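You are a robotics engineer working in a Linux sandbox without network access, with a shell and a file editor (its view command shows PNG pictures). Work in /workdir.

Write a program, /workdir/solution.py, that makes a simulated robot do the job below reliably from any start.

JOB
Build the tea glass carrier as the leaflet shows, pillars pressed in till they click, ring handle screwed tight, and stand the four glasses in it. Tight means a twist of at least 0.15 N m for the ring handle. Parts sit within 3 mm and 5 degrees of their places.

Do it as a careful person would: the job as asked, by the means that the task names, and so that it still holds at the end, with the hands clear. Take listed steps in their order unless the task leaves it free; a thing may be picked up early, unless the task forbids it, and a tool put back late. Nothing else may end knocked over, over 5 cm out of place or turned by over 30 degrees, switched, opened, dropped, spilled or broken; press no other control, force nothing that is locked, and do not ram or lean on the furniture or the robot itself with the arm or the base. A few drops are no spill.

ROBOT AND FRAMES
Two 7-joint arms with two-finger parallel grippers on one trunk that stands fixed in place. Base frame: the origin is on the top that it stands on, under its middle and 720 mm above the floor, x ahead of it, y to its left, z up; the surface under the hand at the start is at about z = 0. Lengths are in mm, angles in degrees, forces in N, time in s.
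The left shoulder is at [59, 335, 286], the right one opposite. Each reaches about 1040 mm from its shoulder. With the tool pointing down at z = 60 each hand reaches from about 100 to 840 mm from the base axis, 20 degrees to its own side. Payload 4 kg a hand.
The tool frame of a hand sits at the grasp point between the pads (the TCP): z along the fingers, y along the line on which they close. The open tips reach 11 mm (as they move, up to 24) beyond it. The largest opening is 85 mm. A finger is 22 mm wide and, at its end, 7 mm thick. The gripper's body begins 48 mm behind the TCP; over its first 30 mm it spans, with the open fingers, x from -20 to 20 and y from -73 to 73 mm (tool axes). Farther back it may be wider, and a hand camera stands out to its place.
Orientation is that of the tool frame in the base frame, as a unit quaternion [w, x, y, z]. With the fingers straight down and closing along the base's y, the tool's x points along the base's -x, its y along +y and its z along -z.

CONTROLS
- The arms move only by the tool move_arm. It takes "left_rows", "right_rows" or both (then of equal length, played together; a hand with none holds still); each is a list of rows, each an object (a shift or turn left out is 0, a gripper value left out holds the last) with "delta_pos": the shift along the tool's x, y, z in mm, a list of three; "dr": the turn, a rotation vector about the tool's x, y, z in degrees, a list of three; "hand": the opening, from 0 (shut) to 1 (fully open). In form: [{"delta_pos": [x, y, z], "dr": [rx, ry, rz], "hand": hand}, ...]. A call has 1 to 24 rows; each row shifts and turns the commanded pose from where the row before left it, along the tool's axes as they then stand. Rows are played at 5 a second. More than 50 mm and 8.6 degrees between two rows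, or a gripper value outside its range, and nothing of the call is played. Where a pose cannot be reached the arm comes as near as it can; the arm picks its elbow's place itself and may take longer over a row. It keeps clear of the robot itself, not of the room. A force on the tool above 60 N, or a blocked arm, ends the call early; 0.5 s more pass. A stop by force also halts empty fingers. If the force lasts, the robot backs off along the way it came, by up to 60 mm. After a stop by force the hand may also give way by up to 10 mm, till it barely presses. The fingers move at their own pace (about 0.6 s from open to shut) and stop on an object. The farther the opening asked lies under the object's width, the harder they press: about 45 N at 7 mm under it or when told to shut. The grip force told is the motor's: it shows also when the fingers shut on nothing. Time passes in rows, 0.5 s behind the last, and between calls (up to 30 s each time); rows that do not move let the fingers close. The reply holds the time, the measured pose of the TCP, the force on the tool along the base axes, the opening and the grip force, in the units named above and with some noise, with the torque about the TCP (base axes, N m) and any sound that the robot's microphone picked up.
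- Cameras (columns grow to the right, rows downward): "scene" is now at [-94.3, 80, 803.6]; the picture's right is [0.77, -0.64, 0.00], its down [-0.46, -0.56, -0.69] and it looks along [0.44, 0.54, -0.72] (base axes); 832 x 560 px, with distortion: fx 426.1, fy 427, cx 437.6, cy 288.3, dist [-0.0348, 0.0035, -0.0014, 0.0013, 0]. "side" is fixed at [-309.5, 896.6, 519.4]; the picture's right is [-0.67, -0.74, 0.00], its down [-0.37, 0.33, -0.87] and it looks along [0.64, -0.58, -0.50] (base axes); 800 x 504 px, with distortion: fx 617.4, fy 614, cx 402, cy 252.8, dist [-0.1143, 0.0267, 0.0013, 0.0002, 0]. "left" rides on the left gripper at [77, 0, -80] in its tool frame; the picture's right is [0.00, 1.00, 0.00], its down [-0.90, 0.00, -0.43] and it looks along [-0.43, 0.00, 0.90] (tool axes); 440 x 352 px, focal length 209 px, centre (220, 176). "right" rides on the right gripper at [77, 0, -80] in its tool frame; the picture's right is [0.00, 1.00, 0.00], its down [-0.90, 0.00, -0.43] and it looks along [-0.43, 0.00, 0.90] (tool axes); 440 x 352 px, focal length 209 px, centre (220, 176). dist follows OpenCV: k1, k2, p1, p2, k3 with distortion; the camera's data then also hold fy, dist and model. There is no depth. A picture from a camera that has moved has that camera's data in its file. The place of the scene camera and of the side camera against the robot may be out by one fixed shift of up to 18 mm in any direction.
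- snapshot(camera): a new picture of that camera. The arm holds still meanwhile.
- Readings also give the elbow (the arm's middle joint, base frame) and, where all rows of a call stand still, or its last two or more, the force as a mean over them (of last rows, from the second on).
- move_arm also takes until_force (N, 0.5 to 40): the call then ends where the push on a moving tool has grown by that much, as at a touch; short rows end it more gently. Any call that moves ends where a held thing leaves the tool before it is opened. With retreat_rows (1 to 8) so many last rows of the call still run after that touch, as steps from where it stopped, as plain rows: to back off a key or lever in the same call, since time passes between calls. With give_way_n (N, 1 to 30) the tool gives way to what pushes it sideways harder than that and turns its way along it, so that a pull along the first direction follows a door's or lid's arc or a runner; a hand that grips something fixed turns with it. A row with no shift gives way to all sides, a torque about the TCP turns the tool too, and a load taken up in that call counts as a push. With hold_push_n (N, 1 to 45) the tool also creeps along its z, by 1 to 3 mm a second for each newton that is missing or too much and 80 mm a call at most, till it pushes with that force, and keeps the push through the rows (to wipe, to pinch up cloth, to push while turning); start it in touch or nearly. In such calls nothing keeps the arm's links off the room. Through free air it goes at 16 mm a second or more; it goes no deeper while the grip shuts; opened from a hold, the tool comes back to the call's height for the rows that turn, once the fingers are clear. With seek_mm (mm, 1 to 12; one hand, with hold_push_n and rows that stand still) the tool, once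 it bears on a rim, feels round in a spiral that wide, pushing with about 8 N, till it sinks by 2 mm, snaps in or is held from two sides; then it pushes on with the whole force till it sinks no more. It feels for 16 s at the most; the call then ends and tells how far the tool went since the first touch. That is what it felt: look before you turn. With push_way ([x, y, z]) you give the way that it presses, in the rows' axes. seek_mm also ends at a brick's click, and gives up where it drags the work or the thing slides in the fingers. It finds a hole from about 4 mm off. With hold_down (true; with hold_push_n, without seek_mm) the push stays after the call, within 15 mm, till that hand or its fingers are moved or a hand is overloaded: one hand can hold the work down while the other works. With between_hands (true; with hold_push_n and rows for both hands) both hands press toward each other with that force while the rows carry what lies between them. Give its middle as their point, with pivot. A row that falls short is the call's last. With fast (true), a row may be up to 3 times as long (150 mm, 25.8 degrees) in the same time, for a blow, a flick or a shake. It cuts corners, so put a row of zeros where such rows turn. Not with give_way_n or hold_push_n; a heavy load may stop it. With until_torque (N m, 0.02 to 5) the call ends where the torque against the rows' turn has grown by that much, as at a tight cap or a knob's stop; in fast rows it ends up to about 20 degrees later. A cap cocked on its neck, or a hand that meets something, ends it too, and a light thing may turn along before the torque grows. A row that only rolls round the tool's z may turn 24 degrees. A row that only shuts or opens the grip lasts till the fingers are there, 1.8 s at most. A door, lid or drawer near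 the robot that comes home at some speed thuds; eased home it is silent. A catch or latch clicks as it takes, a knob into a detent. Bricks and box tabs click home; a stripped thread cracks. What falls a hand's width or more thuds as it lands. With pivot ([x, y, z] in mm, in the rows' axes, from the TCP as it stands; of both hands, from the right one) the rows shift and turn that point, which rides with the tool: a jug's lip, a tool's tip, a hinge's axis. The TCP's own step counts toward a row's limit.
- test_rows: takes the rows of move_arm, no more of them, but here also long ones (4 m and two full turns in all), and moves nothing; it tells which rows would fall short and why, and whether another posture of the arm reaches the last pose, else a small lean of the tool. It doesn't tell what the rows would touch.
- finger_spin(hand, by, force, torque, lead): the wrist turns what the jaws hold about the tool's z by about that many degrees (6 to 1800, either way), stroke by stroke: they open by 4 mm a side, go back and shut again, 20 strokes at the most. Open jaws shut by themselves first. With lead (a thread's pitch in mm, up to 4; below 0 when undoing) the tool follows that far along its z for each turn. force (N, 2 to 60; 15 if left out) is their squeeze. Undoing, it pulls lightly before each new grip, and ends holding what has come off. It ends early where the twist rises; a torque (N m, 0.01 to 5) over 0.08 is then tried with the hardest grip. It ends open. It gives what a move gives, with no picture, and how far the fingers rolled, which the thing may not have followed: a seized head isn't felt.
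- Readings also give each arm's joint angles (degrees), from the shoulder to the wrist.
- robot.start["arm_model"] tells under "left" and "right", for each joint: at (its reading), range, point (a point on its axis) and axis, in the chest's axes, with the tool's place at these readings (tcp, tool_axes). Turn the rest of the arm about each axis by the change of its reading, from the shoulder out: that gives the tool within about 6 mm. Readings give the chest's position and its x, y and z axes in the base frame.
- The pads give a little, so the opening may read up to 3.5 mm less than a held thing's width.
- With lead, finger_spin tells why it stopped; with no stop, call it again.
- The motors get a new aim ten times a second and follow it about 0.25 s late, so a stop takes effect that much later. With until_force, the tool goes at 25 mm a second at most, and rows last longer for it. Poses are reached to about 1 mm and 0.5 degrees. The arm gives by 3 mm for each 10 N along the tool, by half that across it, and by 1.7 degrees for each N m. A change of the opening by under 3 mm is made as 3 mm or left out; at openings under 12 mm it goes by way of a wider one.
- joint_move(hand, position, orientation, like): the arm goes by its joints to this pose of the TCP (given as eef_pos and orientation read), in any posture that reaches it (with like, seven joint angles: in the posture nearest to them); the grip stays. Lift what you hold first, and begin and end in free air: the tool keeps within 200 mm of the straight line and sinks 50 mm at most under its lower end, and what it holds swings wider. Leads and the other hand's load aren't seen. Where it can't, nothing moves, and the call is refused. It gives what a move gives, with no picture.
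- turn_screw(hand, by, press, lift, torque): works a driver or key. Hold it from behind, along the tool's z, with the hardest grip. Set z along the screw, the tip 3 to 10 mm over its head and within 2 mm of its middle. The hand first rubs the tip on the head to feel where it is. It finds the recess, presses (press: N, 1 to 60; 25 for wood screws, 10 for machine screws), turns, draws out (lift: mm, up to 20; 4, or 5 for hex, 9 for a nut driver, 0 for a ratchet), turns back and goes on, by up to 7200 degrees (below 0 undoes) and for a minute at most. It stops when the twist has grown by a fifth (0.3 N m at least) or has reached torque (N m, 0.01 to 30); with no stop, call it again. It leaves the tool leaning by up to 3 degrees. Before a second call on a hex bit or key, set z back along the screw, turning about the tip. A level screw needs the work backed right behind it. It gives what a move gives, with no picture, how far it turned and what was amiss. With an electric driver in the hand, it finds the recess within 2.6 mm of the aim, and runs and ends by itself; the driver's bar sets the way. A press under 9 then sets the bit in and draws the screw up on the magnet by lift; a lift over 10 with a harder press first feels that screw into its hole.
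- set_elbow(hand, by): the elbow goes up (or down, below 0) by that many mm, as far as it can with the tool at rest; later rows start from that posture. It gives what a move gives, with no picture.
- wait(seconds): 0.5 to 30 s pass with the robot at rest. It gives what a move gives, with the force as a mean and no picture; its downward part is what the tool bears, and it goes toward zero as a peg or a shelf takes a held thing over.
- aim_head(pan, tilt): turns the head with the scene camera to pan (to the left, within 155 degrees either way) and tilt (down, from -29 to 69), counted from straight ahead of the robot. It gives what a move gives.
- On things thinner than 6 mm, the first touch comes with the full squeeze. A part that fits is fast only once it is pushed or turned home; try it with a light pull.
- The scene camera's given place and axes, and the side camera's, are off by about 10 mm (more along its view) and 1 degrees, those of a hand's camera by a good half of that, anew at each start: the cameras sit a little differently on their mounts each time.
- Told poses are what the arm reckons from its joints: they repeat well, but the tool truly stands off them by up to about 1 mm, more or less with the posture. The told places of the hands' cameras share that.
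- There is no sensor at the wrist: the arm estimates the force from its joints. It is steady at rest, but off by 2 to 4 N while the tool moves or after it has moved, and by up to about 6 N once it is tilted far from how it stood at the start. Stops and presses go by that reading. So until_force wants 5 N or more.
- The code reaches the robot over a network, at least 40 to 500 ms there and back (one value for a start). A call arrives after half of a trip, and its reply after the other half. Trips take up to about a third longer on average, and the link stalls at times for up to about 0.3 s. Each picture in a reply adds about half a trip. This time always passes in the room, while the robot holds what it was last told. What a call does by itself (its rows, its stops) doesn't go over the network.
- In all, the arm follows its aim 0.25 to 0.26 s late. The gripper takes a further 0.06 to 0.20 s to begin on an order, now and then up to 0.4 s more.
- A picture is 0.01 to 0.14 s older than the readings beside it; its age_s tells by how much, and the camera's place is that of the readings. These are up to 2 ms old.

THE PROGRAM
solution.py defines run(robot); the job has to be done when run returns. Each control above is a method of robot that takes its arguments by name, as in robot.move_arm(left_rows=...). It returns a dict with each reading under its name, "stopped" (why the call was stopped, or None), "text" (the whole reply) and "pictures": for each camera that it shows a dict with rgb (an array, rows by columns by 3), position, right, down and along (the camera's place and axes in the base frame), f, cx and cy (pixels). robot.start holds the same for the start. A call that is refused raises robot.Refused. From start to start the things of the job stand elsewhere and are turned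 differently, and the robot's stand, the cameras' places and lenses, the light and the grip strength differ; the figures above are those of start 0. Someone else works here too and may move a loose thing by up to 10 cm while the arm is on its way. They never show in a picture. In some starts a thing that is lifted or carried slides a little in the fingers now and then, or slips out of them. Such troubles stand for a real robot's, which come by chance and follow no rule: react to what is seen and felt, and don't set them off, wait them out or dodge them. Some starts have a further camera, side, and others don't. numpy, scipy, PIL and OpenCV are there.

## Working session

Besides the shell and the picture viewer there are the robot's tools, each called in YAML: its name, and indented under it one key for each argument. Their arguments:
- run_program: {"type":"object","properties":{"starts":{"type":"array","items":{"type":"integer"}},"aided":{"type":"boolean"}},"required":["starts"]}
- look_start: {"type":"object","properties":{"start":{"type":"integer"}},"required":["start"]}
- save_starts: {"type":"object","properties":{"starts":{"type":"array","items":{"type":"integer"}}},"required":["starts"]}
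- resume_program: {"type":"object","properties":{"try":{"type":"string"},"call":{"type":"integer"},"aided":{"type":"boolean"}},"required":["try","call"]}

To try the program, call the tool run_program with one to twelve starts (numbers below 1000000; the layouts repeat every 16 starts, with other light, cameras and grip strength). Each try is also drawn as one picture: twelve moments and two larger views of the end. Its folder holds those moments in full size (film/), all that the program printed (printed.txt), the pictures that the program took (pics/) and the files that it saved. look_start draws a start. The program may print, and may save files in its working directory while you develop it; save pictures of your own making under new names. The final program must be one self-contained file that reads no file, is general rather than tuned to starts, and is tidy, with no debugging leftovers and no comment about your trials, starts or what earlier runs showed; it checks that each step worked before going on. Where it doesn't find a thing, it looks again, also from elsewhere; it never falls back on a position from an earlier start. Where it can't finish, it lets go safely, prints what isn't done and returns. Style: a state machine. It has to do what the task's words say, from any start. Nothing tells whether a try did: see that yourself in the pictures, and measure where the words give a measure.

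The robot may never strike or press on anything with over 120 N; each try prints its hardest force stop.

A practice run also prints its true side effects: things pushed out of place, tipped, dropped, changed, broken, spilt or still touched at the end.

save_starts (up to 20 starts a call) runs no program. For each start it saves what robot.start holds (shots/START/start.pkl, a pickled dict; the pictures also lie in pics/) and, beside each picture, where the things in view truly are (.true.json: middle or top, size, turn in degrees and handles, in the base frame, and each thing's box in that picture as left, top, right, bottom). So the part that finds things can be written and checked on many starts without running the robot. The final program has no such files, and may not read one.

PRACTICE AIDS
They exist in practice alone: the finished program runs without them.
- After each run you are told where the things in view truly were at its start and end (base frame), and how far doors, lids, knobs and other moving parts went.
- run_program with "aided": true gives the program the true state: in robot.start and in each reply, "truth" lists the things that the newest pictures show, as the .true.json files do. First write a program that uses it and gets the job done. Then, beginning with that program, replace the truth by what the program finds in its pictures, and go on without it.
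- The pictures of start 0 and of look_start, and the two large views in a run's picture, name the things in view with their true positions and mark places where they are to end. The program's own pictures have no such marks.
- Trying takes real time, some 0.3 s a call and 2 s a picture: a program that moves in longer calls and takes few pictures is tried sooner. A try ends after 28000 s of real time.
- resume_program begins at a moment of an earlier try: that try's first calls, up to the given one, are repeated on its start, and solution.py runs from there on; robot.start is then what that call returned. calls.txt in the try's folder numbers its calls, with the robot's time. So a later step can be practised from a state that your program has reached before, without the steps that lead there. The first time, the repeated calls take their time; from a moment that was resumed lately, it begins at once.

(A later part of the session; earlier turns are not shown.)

View /workdir/v/a.png

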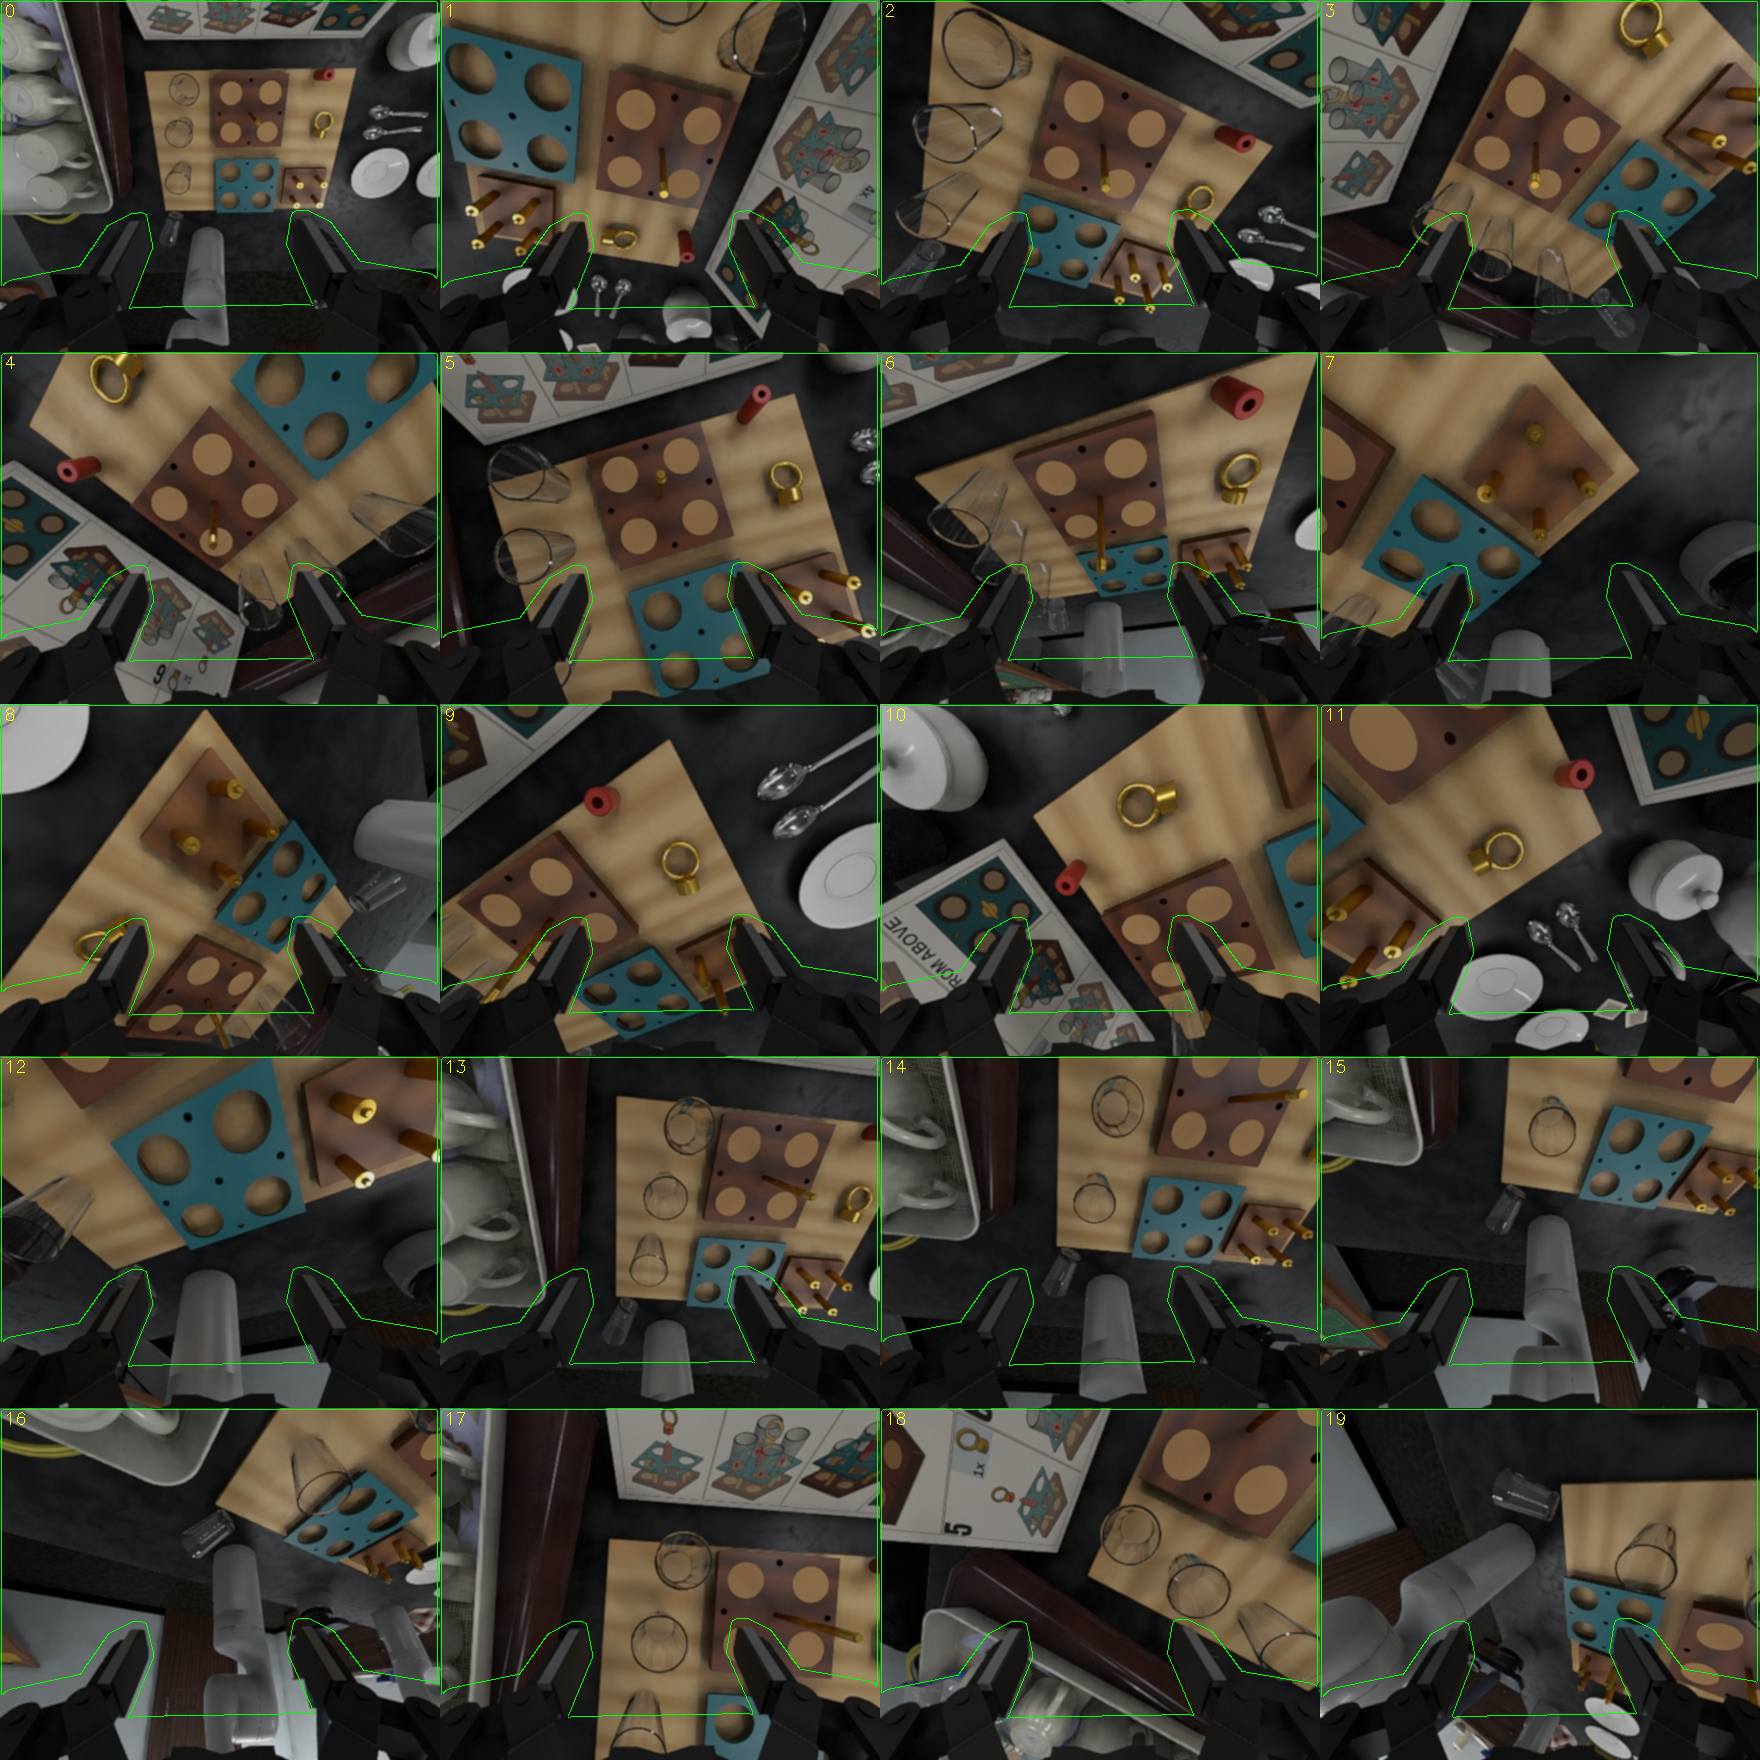

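run_program:
  starts: [17,19,20,7,25,27,14,31]
  aided: true

```text
start 17: the program ran to its end; ended at 88 s after 75 calls; force stops 0; side effects: none; picture: runs/009_start17/film.png
truly, at the start (base frame, mm): teal hole plate middle [249.0, 225.0, 22.0], turned -90.0 degrees; red sleeve middle [538.0, 137.0, 25.0], turned -114.0 degrees; tea glass middle [185.0, 398.0, 52.0], turned -70.0 degrees; tea glass middle [299.0, 380.0, 52.0], turned -90.0 degrees; tea glass middle [384.0, 380.0, 52.0], turned -90.0 degrees; tea glass middle [469.0, 380.0, 52.0], turned -90.0 degrees; brass pillar middle [217.0, 107.0, 41.0], turned -90.0 degrees; brass pillar middle [217.0, 52.0, 41.0], turned -90.0 degrees; brass pillar middle [272.0, 107.0, 41.0], turned -90.0 degrees; brass pillar middle [272.0, 52.0, 41.0], turned -90.0 degrees; ring handle middle [514.0, 49.0, 13.0], turned -149.0 degrees; mug middle [383.0, 575.0, 124.0], turned -128.0 degrees; mug middle [314.0, 582.0, 124.0], turned -114.0 degrees; tea cup middle [472.0, 581.0, 116.0], turned -97.0 degrees; tea cup middle [547.0, 574.0, 116.0], turned -92.0 degrees; teaspoon middle [380.0, -110.0, 7.0], turned 93.0 degrees
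truly, at the end (base frame, mm): teal hole plate middle [249.0, 225.0, 22.0], turned -90.0 degrees; red sleeve middle [538.0, 137.0, 25.0], turned -114.0 degrees; tea glass middle [185.0, 398.0, 52.0], turned -70.0 degrees; tea glass middle [299.0, 380.0, 52.0], turned -90.0 degrees; tea glass middle [384.0, 380.0, 52.0], turned -90.0 degrees; tea glass middle [469.0, 380.0, 52.0], turned -90.0 degrees; brass pillar middle [217.0, 107.0, 41.0], turned -90.0 degrees; brass pillar middle [217.0, 52.0, 41.0], turned -90.0 degrees; brass pillar middle [272.0, 107.0, 41.0], turned -90.0 degrees; brass pillar middle [272.0, 52.0, 41.0], turned -90.0 degrees; ring handle middle [514.0, 49.0, 13.0], turned -149.0 degrees; mug middle [314.0, 582.0, 124.0], turned -114.0 degrees; mug middle [383.0, 575.0, 124.0], turned -128.0 degrees; pale parts board middle [342.0, 225.0, 11.0], turned -90.0 degrees; tea cup middle [472.0, 581.0, 116.0], turned -97.0 degrees; carrier base middle [429.0, 225.0, 73.0], turned -90.0 degrees

start 19: the program ran to its end; ended at 109 s after 75 calls; force stops 0; side effects: none; picture: runs/009_start19/film.png
truly, at the start (base frame, mm): teal hole plate middle [249.0, 175.0, 22.0], turned -90.0 degrees; red sleeve middle [537.0, 20.0, 11.0], turned -89.0 degrees; tea glass middle [206.0, 338.0, 52.0], turned -95.0 degrees; tea glass middle [299.0, 330.0, 52.0], turned -90.0 degrees; tea glass middle [429.0, 292.0, 52.0], turned -175.0 degrees; tea glass middle [546.0, 319.0, 43.0], turned 79.0 degrees; brass pillar middle [217.0, 57.0, 41.0], turned -90.0 degrees; brass pillar middle [217.0, 2.0, 41.0], turned -90.0 degrees; brass pillar middle [272.0, 57.0, 41.0], turned -90.0 degrees; brass pillar middle [272.0, 2.0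, 41.0], turned -90.0 degrees; ring handle middle [411.0, 0.0, 18.0], turned 146.0 degrees; mug middle [383.0, 525.0, 124.0], turned -128.0 degrees; tea cup middle [473.0, 531.0, 116.0], turned -97.0 degrees; tea cup middle [547.0, 523.0, 116.0], turned -92.0 degrees; mug middle [314.0, 532.0, 124.0], turned -114.0 degrees; serving tray middle [450.0, 600.0, 100.0], turned -90.0 degrees
truly, at the end (base frame, mm): teal hole plate middle [249.0, 175.0, 22.0], turned -90.0 degrees; red sleeve middle [537.0, 20.0, 11.0], turned -89.0 degrees; tea glass middle [206.0, 338.0, 52.0], turned -95.0 degrees; tea glass middle [299.0, 330.0, 52.0], turned -90.0 degrees; tea glass middle [429.0, 292.0, 52.0], turned -175.0 degrees; tea glass middle [546.0, 319.0, 43.0], turned 79.0 degrees; brass pillar middle [217.0, 57.0, 41.0], turned -90.0 degrees; brass pillar middle [217.0, 2.0, 41.0], turned -90.0 degrees; brass pillar middle [272.0, 57.0, 41.0], turned -90.0 degrees; brass pillar middle [272.0, 2.0, 41.0], turned -90.0 degrees; ring handle middle [411.0, 0.0, 18.0], turned 146.0 degrees; mug middle [314.0, 532.0, 124.0], turned -114.0 degrees; pale parts board middle [342.0, 175.0, 11.0], turned -90.0 degrees; mug middle [383.0, 525.0, 124.0], turned -128.0 degrees; carrier base middle [429.0, 175.0, 73.0], turned -90.0 degrees; tea cup middle [473.0, 531.0, 116.0], turned -97.0 degrees

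start 20: the program ran to its end; ended at 121 s after 75 calls; force stops 0; side effects: none; picture: runs/009_start20/film.png
truly, at the start (base frame, mm): teal hole plate middle [249.0, 225.0, 22.0], turned -90.0 degrees; red sleeve middle [373.0, 64.0, 34.0], turned -109.0 degrees; tea glass middle [193.0, 396.0, 52.0], turned 175.0 degrees; tea glass middle [299.0, 380.0, 52.0], turned -90.0 degrees; tea glass middle [401.0, 363.0, 52.0], turned 48.0 degrees; tea glass middle [549.0, 370.0, 43.0], turned -139.0 degrees; brass pillar middle [217.0, 107.0, 41.0], turned -90.0 degrees; brass pillar middle [217.0, 52.0, 41.0], turned -90.0 degrees; brass pillar middle [272.0, 107.0, 41.0], turned -90.0 degrees; brass pillar middle [272.0, 52.0, 41.0], turned -90.0 degrees; ring handle middle [490.0, 56.0, 18.0], turned -35.0 degrees; mug middle [383.0, 575.0, 124.0], turned -128.0 degrees; tea cup middle [473.0, 581.0, 116.0], turned -97.0 degrees; tea cup middle [547.0, 573.0, 116.0], turned -92.0 degrees; mug middle [314.0, 582.0, 124.0], turned -114.0 degrees; serving tray middle [450.0, 650.0, 100.0], turned -90.0 degrees
truly, at the end (base frame, mm): teal hole plate middle [249.0, 225.0, 22.0], turned -90.0 degrees; red sleeve middle [373.0, 64.0, 34.0], turned -109.0 degrees; tea glass middle [193.0, 396.0, 52.0], turned 175.0 degrees; tea glass middle [299.0, 380.0, 52.0], turned -90.0 degrees; tea glass middle [401.0, 363.0, 52.0], turned 48.0 degrees; tea glass middle [549.0, 370.0, 43.0], turned -139.0 degrees; brass pillar middle [217.0, 107.0, 41.0], turned -90.0 degrees; brass pillar middle [217.0, 52.0, 41.0], turned -90.0 degrees; brass pillar middle [272.0, 107.0, 41.0], turned -90.0 degrees; brass pillar middle [272.0, 52.0, 41.0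], turned -90.0 degrees; ring handle middle [490.0, 56.0, 18.0], turned -35.0 degrees; mug middle [314.0, 582.0, 124.0], turned -114.0 degrees; mug middle [383.0, 575.0, 124.0], turned -128.0 degrees; pale parts board middle [342.0, 225.0, 11.0], turned -90.0 degrees; tea cup middle [473.0, 581.0, 116.0], turned -97.0 degrees; carrier base middle [429.0, 225.0, 73.0], turned -90.0 degrees

start 7: the program ran to its end; ended at 94 s after 75 calls; force stops 0; side effects: none; picture: runs/009_start7/film.png
truly, at the start (base frame, mm): teal hole plate middle [249.0, 225.0, 22.0], turned -90.0 degrees; red sleeve middle [506.0, 19.0, 34.0], turned -61.0 degrees; tea glass middle [190.0, 387.0, 52.0], turned 59.0 degrees; tea glass middle [273.0, 371.0, 52.0], turned 107.0 degrees; tea glass middle [384.0, 380.0, 52.0], turned -90.0 degrees; tea glass middle [469.0, 380.0, 52.0], turned -90.0 degrees; brass pillar middle [217.0, 107.0, 41.0], turned -90.0 degrees; brass pillar middle [217.0, 52.0, 41.0], turned -90.0 degrees; brass pillar middle [272.0, 107.0, 41.0], turned -90.0 degrees; brass pillar middle [272.0, 52.0, 41.0], turned -90.0 degrees; ring handle middle [393.0, 16.0, 16.0], turned 25.0 degrees; mug middle [383.0, 575.0, 124.0], turned -128.0 degrees; tea cup middle [473.0, 581.0, 116.0], turned -97.0 degrees; mug middle [314.0, 582.0, 124.0], turned -114.0 degrees; tea cup middle [547.0, 573.0, 116.0], turned -92.0 degrees; sugar bowl lid middle [550.0, -75.0, 76.0], turned -90.0 degrees
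truly, at the end (base frame, mm): teal hole plate middle [249.0, 225.0, 22.0], turned -90.0 degrees; red sleeve middle [506.0, 19.0, 34.0], turned -61.0 degrees; tea glass middle [190.0, 387.0, 52.0], turned 59.0 degrees; tea glass middle [273.0, 371.0, 52.0], turned 107.0 degrees; tea glass middle [384.0, 380.0, 52.0], turned -90.0 degrees; tea glass middle [469.0, 380.0, 52.0], turned -90.0 degrees; brass pillar middle [217.0, 107.0, 41.0], turned -90.0 degrees; brass pillar middle [217.0, 52.0, 41.0], turned -90.0 degrees; brass pillar middle [272.0, 107.0, 41.0], turned -90.0 degrees; brass pillar middle [272.0, 52.0, 41.0], turned -90.0 degrees; ring handle middle [393.0, 16.0, 16.0], turned 25.0 degrees; mug middle [314.0, 582.0, 124.0], turned -114.0 degrees; mug middle [383.0, 575.0, 124.0], turned -128.0 degrees; pale parts board middle [342.0, 225.0, 11.0], turned -90.0 degrees; tea cup middle [473.0, 581.0, 116.0], turned -97.0 degrees; carrier base middle [429.0, 225.0, 73.0], turned -90.0 degrees

start 25: the program ran to its end; ended at 110 s after 74 calls; force stops 0; side effects: none; picture: runs/009_start25/film.png
truly, at the start (base frame, mm): teal hole plate middle [249.0, 225.0, 22.0], turned -90.0 degrees; red sleeve middle [458.0, 107.0, 34.0], turned -41.0 degrees; tea glass middle [189.0, 365.0, 52.0], turned -70.0 degrees; tea glass middle [290.0, 358.0, 52.0], turned -179.0 degrees; tea glass middle [384.0, 380.0, 52.0], turned -90.0 degrees; tea glass middle [508.0, 390.0, 52.0], turned -79.0 degrees; brass pillar middle [217.0, 107.0, 41.0], turned -90.0 degrees; brass pillar middle [217.0, 52.0, 41.0], turned -90.0 degrees; brass pillar middle [272.0, 107.0, 41.0], turned -90.0 degrees; brass pillar middle [272.0, 52.0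, 41.0], turned -90.0 degrees; ring handle middle [511.0, 7.0, 10.0], turned -45.0 degrees; mug middle [383.0, 575.0, 124.0], turned -128.0 degrees; mug middle [314.0, 582.0, 124.0], turned -114.0 degrees; tea cup middle [473.0, 581.0, 116.0], turned -97.0 degrees; teaspoon middle [380.0, -110.0, 7.0], turned 93.0 degrees; teaspoon middle [420.0, -110.0, 7.0], turned 86.0 degrees
truly, at the end (base frame, mm): teal hole plate middle [249.0, 225.0, 22.0], turned -90.0 degrees; red sleeve middle [458.0, 107.0, 34.0], turned -41.0 degrees; tea glass middle [189.0, 365.0, 52.0], turned -70.0 degrees; tea glass middle [290.0, 358.0, 52.0], turned -179.0 degrees; tea glass middle [384.0, 380.0, 52.0], turned -90.0 degrees; tea glass middle [508.0, 390.0, 52.0], turned -79.0 degrees; brass pillar middle [217.0, 107.0, 41.0], turned -90.0 degrees; brass pillar middle [217.0, 52.0, 41.0], turned -90.0 degrees; brass pillar middle [272.0, 107.0, 41.0], turned -90.0 degrees; brass pillar middle [272.0, 52.0, 41.0], turned -90.0 degrees; ring handle middle [511.0, 7.0, 10.0], turned -45.0 degrees; mug middle [314.0, 582.0, 124.0], turned -114.0 degrees; mug middle [383.0, 575.0, 124.0], turned -128.0 degrees; tea cup middle [473.0, 581.0, 116.0], turned -97.0 degrees; pale parts board middle [342.0, 225.0, 11.0], turned -90.0 degrees; carrier base middle [429.0, 225.0, 73.0], turned -90.0 degrees

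start 27: the program ran to its end; ended at 98 s after 74 calls; force stops 0; side effects: none; picture: runs/009_start27/film.png
truly, at the start (base frame, mm): teal hole plate middle [199.0, 175.0, 22.0], turned -90.0 degrees; red sleeve middle [371.0, 57.0, 34.0], turned -5.0 degrees; tea glass middle [164.0, 330.0, 52.0], turned -90.0 degrees; tea glass middle [249.0, 330.0, 52.0], turned -90.0 degrees; tea glass middle [341.0, 356.0, 52.0], turned 85.0 degrees; tea glass middle [500.0, 345.0, 43.0], turned -17.0 degrees; brass pillar middle [167.0, 57.0, 41.0], turned -90.0 degrees; brass pillar middle [167.0, 2.0, 41.0], turned -90.0 degrees; brass pillar middle [222.0, 57.0, 41.0], turned -90.0 degrees; brass pillar middle [222.0, 2.0, 41.0], turned -90.0 degrees; ring handle middle [454.0, -10.0, 18.0], turned 34.0 degrees; tea cup middle [422.0, 531.0, 116.0], turned -97.0 degrees; mug middle [333.0, 525.0, 124.0], turned -128.0 degrees; tea cup middle [497.0, 524.0, 116.0], turned -92.0 degrees; sugar bowl lid middle [500.0, -125.0, 76.0], turned -90.0 degrees; carrier base middle [379.0, 175.0, 73.0], turned -90.0 degrees
truly, at the end (base frame, mm): teal hole plate middle [199.0, 175.0, 22.0], turned -90.0 degrees; red sleeve middle [371.0, 57.0, 34.0], turned -5.0 degrees; tea glass middle [164.0, 330.0, 52.0], turned -90.0 degrees; tea glass middle [249.0, 330.0, 52.0], turned -90.0 degrees; tea glass middle [341.0, 356.0, 52.0], turned 85.0 degrees; tea glass middle [500.0, 345.0, 43.0], turned -17.0 degrees; brass pillar middle [167.0, 57.0, 41.0], turned -90.0 degrees; brass pillar middle [167.0, 2.0, 41.0], turned -90.0 degrees; brass pillar middle [222.0, 57.0, 41.0], turned -90.0 degrees; brass pillar middle [222.0, 2.0, 41.0], turned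 -90.0 degrees; ring handle middle [454.0, -10.0, 18.0], turned 34.0 degrees; pale parts board middle [292.0, 175.0, 11.0], turned -90.0 degrees; mug middle [264.0, 532.0, 124.0], turned -114.0 degrees; mug middle [333.0, 525.0, 124.0], turned -128.0 degrees; carrier base middle [379.0, 175.0, 73.0], turned -90.0 degrees; tea cup middle [422.0, 531.0, 116.0], turned -97.0 degrees

start 14: the program ran to its end; ended at 104 s after 74 calls; force stops 0; side effects: none; picture: runs/009_start14/film.png
truly, at the start (base frame, mm): teal hole plate middle [249.0, 225.0, 22.0], turned -90.0 degrees; red sleeve middle [481.0, 23.0, 34.0], turned 160.0 degrees; tea glass middle [208.0, 344.0, 52.0], turned 3.0 degrees; tea glass middle [299.0, 380.0, 52.0], turned -90.0 degrees; tea glass middle [392.0, 359.0, 52.0], turned -61.0 degrees; tea glass middle [548.0, 378.0, 43.0], turned -100.0 degrees; brass pillar middle [217.0, 107.0, 41.0], turned -90.0 degrees; brass pillar middle [217.0, 52.0, 41.0], turned -90.0 degrees; brass pillar middle [272.0, 107.0, 41.0], turned -90.0 degrees; brass pillar middle [272.0, 52.0, 41.0], turned -90.0 degrees; ring handle middle [526.0, 59.0, 13.0], turned -76.0 degrees; mug middle [383.0, 575.0, 124.0], turned -128.0 degrees; mug middle [314.0, 582.0, 124.0], turned -114.0 degrees; tea cup middle [473.0, 581.0, 116.0], turned -97.0 degrees; tea cup middle [547.0, 573.0, 116.0], turned -92.0 degrees; sugar bowl lid middle [550.0, -75.0, 76.0], turned -90.0 degrees
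truly, at the end (base frame, mm): teal hole plate middle [249.0, 225.0, 22.0], turned -90.0 degrees; red sleeve middle [481.0, 23.0, 34.0], turned 160.0 degrees; tea glass middle [208.0, 344.0, 52.0], turned 3.0 degrees; tea glass middle [299.0, 380.0, 52.0], turned -90.0 degrees; tea glass middle [392.0, 359.0, 52.0], turned -61.0 degrees; tea glass middle [548.0, 378.0, 43.0], turned -100.0 degrees; brass pillar middle [217.0, 107.0, 41.0], turned -90.0 degrees; brass pillar middle [217.0, 52.0, 41.0], turned -90.0 degrees; brass pillar middle [272.0, 107.0, 41.0], turned -90.0 degrees; brass pillar middle [272.0, 52.0, 41.0], turned -90.0 degrees; ring handle middle [526.0, 59.0, 13.0], turned -76.0 degrees; mug middle [314.0, 582.0, 124.0], turned -114.0 degrees; mug middle [383.0, 575.0, 124.0], turned -128.0 degrees; pale parts board middle [342.0, 225.0, 11.0], turned -90.0 degrees; tea cup middle [473.0, 581.0, 116.0], turned -97.0 degrees; carrier base middle [429.0, 225.0, 73.0], turned -90.0 degrees

start 31: the program ran to its end; ended at 94 s after 74 calls; force stops 0; side effects: none; picture: runs/009_start31/film.png
truly, at the start (base frame, mm): teal hole plate middle [249.0, 225.0, 22.0], turned -90.0 degrees; red sleeve middle [499.0, 113.0, 34.0], turned 28.0 degrees; tea glass middle [130.0, 406.0, 23.0], turned 108.0 degrees; tea glass middle [299.0, 380.0, 52.0], turned -90.0 degrees; tea glass middle [420.0, 386.0, 52.0], turned -36.0 degrees; tea glass middle [506.0, 340.0, 52.0], turned 0.0 degrees; brass pillar middle [217.0, 107.0, 41.0], turned -90.0 degrees; brass pillar middle [217.0, 52.0, 41.0], turned -90.0 degrees; brass pillar middle [272.0, 107.0, 41.0], turned -90.0 degrees; brass pillar middle [272.0, 52.0, 41.0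], turned -90.0 degrees; ring handle middle [484.0, 20.0, 13.0], turned -171.0 degrees; milk jug middle [480.0, -200.0, 50.0], turned 60.0 degrees; teapot lid middle [651.0, -213.0, 110.0], turned 70.0 degrees; tea bag middle [460.0, -325.0, 4.0], turned -70.0 degrees; mug middle [383.0, 575.0, 124.0], turned -128.0 degrees; tea bag middle [382.0, -325.0, 4.0], turned 24.0 degrees
truly, at the end (base frame, mm): teal hole plate middle [249.0, 225.0, 22.0], turned -90.0 degrees; red sleeve middle [499.0, 113.0, 34.0], turned 28.0 degrees; tea glass middle [130.0, 406.0, 23.0], turned 108.0 degrees; tea glass middle [299.0, 380.0, 52.0], turned -90.0 degrees; tea glass middle [420.0, 386.0, 52.0], turned -36.0 degrees; tea glass middle [506.0, 340.0, 52.0], turned 0.0 degrees; brass pillar middle [217.0, 107.0, 41.0], turned -90.0 degrees; brass pillar middle [217.0, 52.0, 41.0], turned -90.0 degrees; brass pillar middle [272.0, 107.0, 41.0], turned -90.0 degrees; brass pillar middle [272.0, 52.0, 41.0], turned -90.0 degrees; ring handle middle [484.0, 20.0, 13.0], turned -171.0 degrees; mug middle [314.0, 582.0, 124.0], turned -114.0 degrees; mug middle [383.0, 575.0, 124.0], turned -128.0 degrees; tea cup middle [472.0, 581.0, 116.0], turned -97.0 degrees; pale parts board middle [342.0, 225.0, 11.0], turned -90.0 degrees; carrier base middle [429.0, 225.0, 73.0], turned -90.0 degrees
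```

```bash
cd /workdir && ls && cat build.py && cat src/10_core.py src/20_arm.py
```

```text
build.py
devlib.py
exp0.py
explib.py
lib.py
meas.py
mont.py
off.py
pics
runs
shots
solution.py
src
start0
summ.py
t_survey.py
v
x12.pkl
import sys,glob
s=''.join(open(f).read() for f in sorted(glob.glob('src/*.py')))
open('lib.py','w').write(s)
for f in sys.argv[1:]: s+='\n'+open(f).read()
open('solution.py','w').write(s.rstrip('\n')+'\n')
"""Builds the tea glass carrier and stands the four glasses in it.

The left arm does the work with its hand camera; the right arm keeps out of the way.
Lengths are in mm and angles in degrees, in the robot's base frame unless said otherwise.
"""
import itertools
from collections import namedtuple
from functools import cached_property

import cv2
import numpy as np
from scipy.optimize import least_squares
from scipy.spatial.transform import Rotation

# ---------------------------------------------------------------------------------------------
# The kit
# ---------------------------------------------------------------------------------------------

BOARD_SIZE, BOARD_HEIGHT = (340.0, 430.0), 9.0
SQUARE = 75.0                       # half the side of the base and of the plate
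BASE_HEIGHT = 20.0
SEAT_OFFSET, CORK_RADIUS = 40.0, 22.1
SOCKET_OFFSET, SOCKET_RADIUS = 64.0, 4.0
ROD_RADIUS, ROD_HEIGHT = 4.0, 107.0
PLATE_THICKNESS, PLATE_RAILS = 6.0, 10.0
BIG_HOLE_RADIUS, PIN_HOLE_RADIUS, ROD_HOLE_RADIUS = 25.6, 3.75, 4.35
CORNERS = np.array([[1, 1, 0], [-1, 1, 0], [-1, -1, 0], [1, -1, 0]], float)
SIDES = np.array([[1, 0, 0], [0, 1, 0], [-1, 0, 0], [0, -1, 0]], float)

UP = np.array([0.0, 0.0, 1.0])
FINGERS_DOWN = np.diag([-1.0, 1.0, -1.0])
MAX_OPENING = 85.0


class Setback(Exception):
    """A step did not work; the state machine looks at the scene again and retries."""


# ---------------------------------------------------------------------------------------------
# Geometry
# ---------------------------------------------------------------------------------------------

def norm(v):
    return float(np.linalg.norm(v))


def unit(v):
    v = np.asarray(v, float)
    return v / np.maximum(np.linalg.norm(v, axis=-1, keepdims=True), 1e-9)


def rotation(vector):
    """The matrix of a rotation vector."""
    return cv2.Rodrigues(np.radians(np.asarray(vector, float)))[0]


def rotation_vector(matrix):
    return Rotation.from_matrix(matrix).as_rotvec(degrees=True)


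def spin(yaw):
    return rotation([0, 0, yaw])


def heading(v):
    return float(np.degrees(np.arctan2(v[1], v[0])))


def angle_between(a, b):
    return float(np.degrees(np.arccos(np.clip(unit(a) @ unit(b), -1, 1))))


def swing(a, b):
    """The rotation vector of the shortest turn that takes direction a to direction b."""
    return unit(np.cross(a, b)) * angle_between(a, b)


def circle(count):
    t = np.linspace(0, 2 * np.pi, count, endpoint=False)
    return np.c_[np.cos(t), np.sin(t), np.zeros(count)]


class Pose:
    """A place and an orientation; pose * other chains them, pose(points) maps points."""

    def __init__(self, p=(0, 0, 0), R=np.eye(3)):
        self.p, self.R = np.array(p, float), np.array(R, float)

    def __mul__(self, other):
        return Pose(self(other.p), self.R @ other.R)

    def __call__(self, points):
        return np.asarray(points, float) @ self.R.T + self.p

    def inverse(self):
        return Pose(-self.R.T @ self.p, self.R.T)

    def shifted(self, offset):
        return Pose(self.p + offset, self.R)

    def raised(self, height):
        return self.shifted(height * UP)

    def at_height(self, z):
        return self.raised(z - self.p[2])

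    def nudged(self, change):
        """Shifted by change[:3] and turned about its own origin by change[3:]."""
        return Pose(self.p + change[:3], rotation(change[3:6]) @ self.R)

    @property
    def axis(self):
        return self.R[:, 2]

    @property
    def yaw(self):
        return heading(self.R[:, 0])

    @property
    def tilt(self):
        return angle_between(self.axis, UP)


def tool_orientation(yaw, lean=(0, 0)):
    """Fingers down, turned by yaw about the vertical, then leant by a level rotation vector."""
    return rotation([lean[0], lean[1], 0]) @ spin(yaw) @ FINGERS_DOWN


def tool_angles(R):
    """The lean (two numbers) and the yaw of a tool orientation."""
    lean = swing(-UP, R[:, 2])
    return np.array([lean[0], lean[1], heading((rotation(lean).T @ R @ FINGERS_DOWN)[:, 0])])


def fingertip(opening):
    """How far the fingertips reach beyond the TCP at this opening."""
    return min(24.5, np.sqrt(57.15 ** 2 - (opening / 2 - 4.9) ** 2) - 32.0)


def hand_boxes(opening):
    """The hand as boxes (low corner, high corner) in the tool frame, the fingers first."""
    tip, half = fingertip(opening), opening / 2
    finger = [((-11, half, tip - 8), (11, half + 8, tip)),
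              ((-11, half, tip - 38), (11, half + 14, tip - 8)),
              ((-15, half, tip - 62), (15, half + 31, tip - 38))]
    mirrored = [((a[0], -b[1], a[2]), (b[0], -a[1], b[2])) for a, b in finger]
    outer = max(63.0, half + 31)
    body = [((-20, -outer, -95), (20, outer, -48)),
            ((-38, -38, -310), (38, 38, -85)),
            ((-54, -19, -122), (-30, 19, -78)),
            ((30, -14, -120), (96, 14, -76)),
            ((30, -48, -168), (74, 48, -128))]
    return np.array(finger + mirrored + body, float)


def box_corners(boxes):
    pick = np.array(list(itertools.product((0, 1), repeat=3)))
    return boxes[:, pick, np.arange(3)]


# ---------------------------------------------------------------------------------------------
# Motion
# ---------------------------------------------------------------------------------------------

class Arm:
    """Moves one arm through poses in the base frame and keeps its newest readings."""

    UPPER_ARM, FOREARM, HAND = 420.8, 314.3, 309.6
    ROWS_PER_CALL = 24

    def __init__(self, robot, side):
        self.robot, self.side = robot, side
        model = robot.start["arm_model"][side]
        self.shoulder = np.add(model["point"][1], robot.start["chest position"])
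        self.roll_sign = np.sign(np.dot(model["axis"][6], np.array(model["tool_axes"])[2]))
        self.reply = robot.start
        self.aim = self.pose

    def read(self, name):
        return np.array(self.reply[f"{self.side}_{name}"], float)

    @property
    def pose(self):
        w, x, y, z = self.read("orientation")
        return Pose(self.read("eef_pos"), Rotation.from_quat([x, y, z, w]).as_matrix())

    @property
    def opening(self):
        return float(self.read("gripper_width"))

    def wrist(self, pose):
        return pose.p - self.HAND * pose.axis - self.shoulder

    def roll(self, pose, near=0.0):
        """The last joint's angle at this pose with the elbow up, within half a turn of near."""
        angle = heading(self.wrist(pose)) - 180 - tool_angles(pose.R)[2]
        return (angle - near + 180) % 360 - 180 + near

    def strain(self, pose):
        """Near 0 for a pose in easy reach, 1 or more for one that the arm is unlikely to reach."""
        wrist = self.wrist(pose)
        distance, level = norm(wrist), norm(wrist[:2])
        if not 245 < distance < 725 or level < 120:
            return 9.0
        rise = np.arctan2(wrist[2], level) + np.arccos(
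            (self.UPPER_ARM ** 2 + distance ** 2 - self.FOREARM ** 2) / (2 * self.UPPER_ARM * distance))
        elbow = self.UPPER_ARM * np.r_[np.cos(rise) * wrist[:2] / level, np.sin(rise)]
        bend = angle_between(wrist - elbow, pose.axis)
        return max(0.0, (290 - distance) / 38, (distance - 670) / 50, (bend - 95) / 18, (20 - bend) / 25,
                   (abs(self.roll(pose)) - 135) / 40)

    def _coordinates(self, pose, roll):
        """Place, lean and unwrapped yaw: straight lines in these keep the wrist inside its range."""
        angles = tool_angles(pose.R)
        angles[2] = heading(self.wrist(pose)) - 180 - self.roll(pose, roll)
        return np.r_[pose.p, angles]

    def path(self, poses, step, turn, start=None):
        """Poses along the way from start (or the present aim), at most step and turn apart."""
        if start is None:
            here = self._coordinates(self.aim, self.roll_sign * self.read("joint angles")[6])
        else:
            here = self._coordinates(start, 0.0)
        way = []
        for pose in poses:
            roll = heading(self.wrist(pose)) - 180 - here[5]
            there = self._coordinates(pose, roll if abs(roll) < 170 or norm(pose.p - here[:3]) < 150 and
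                                      abs(self.roll(pose, roll) - roll) < 15 else 0.0)
            if abs(there[5] - here[5]) > 15:
                there = self._coordinates(pose, 0.0)
            change = there - here
            count = int(np.ceil(max(norm(change[:3]) / step, norm(change[3:]) / turn, 1e-6)))
            for share in np.arange(1, count + 1) / count:
                c = here + share * change
                way.append(Pose(c[:3], tool_orientation(c[5], c[3:5])))
            here = there
        return way

    @staticmethod
    def _rows(start, way):
        steps = [a.inverse() * b for a, b in zip([start] + way, way)]
        return [{"delta_pos": s.p.tolist(), "dr": rotation_vector(s.R).tolist()} for s in steps]

    def play(self, rows, **options):
        self.reply = self.robot.move_arm(**{f"{self.side}_rows": rows}, **options)
        return self.reply

    def can_reach(self, *poses):
        """Whether the arm can go through these poses from where it is."""
        step, turn = 120.0, 40.0
        while len(way := self.path(poses, step, turn)) > self.ROWS_PER_CALL:
            step, turn = 1.3 * step, 1.3 * turn
        try:
            reply = self.robot.test_rows(**{f"{self.side}_rows": self._rows(self.aim, way)})
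        except self.robot.Refused:
            return False
        return "fall short" not in reply["text"]

    def move(self, *poses, step=40.0, turn=8.0, opening=None, **options):
        """Goes through the poses. Returns whether a touch that was asked for ended the move."""
        way = self.path(poses, step, turn)
        for first in range(0, len(way), self.ROWS_PER_CALL):
            part = way[first:first + self.ROWS_PER_CALL]
            rows = self._rows(self.aim, part)
            if opening is not None:
                rows[0]["hand"] = opening / MAX_OPENING
            reply = self.play(rows, **options)
            error = part[-1].inverse() * self.pose
            on_course = norm(error.p) < 1.3 and norm(rotation_vector(error.R)) < 0.5
            self.aim = part[-1] if on_course and not reply["stopped"] else self.pose
            if reply["stopped"] and "as was asked" in reply["stopped"]:
                return True
            if reply["stopped"]:
                raise Setback(f"the move was stopped ({reply['stopped']})")
            if "out of reach" in reply["text"]:
                self.aim = self.pose
                if norm(error.p) > 8 or norm(rotation_vector(error.R)) > 3:
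                    raise Setback("a pose is out of reach")
        return False

    def settle(self, pose, within=0.45):
        """Trims away what is left between the measured pose and this one."""
        for _ in range(3):
            error = self.pose.inverse() * pose
            if norm(error.p) < within and norm(rotation_vector(error.R)) < 0.3:
                break
            self.aim = self.pose
            self.move(pose)
        self.aim = pose

    def grip(self, opening):
        """Drives the fingers toward this opening and returns the one that they reach."""
        self.play([{"hand": float(np.clip(opening / MAX_OPENING, 0, 1))}])
        return self.opening

    def raise_elbow(self):
        try:
            self.reply = self.robot.set_elbow(hand=self.side, by=200)
        except self.robot.Refused:
            return
        self.aim = self.pose
```

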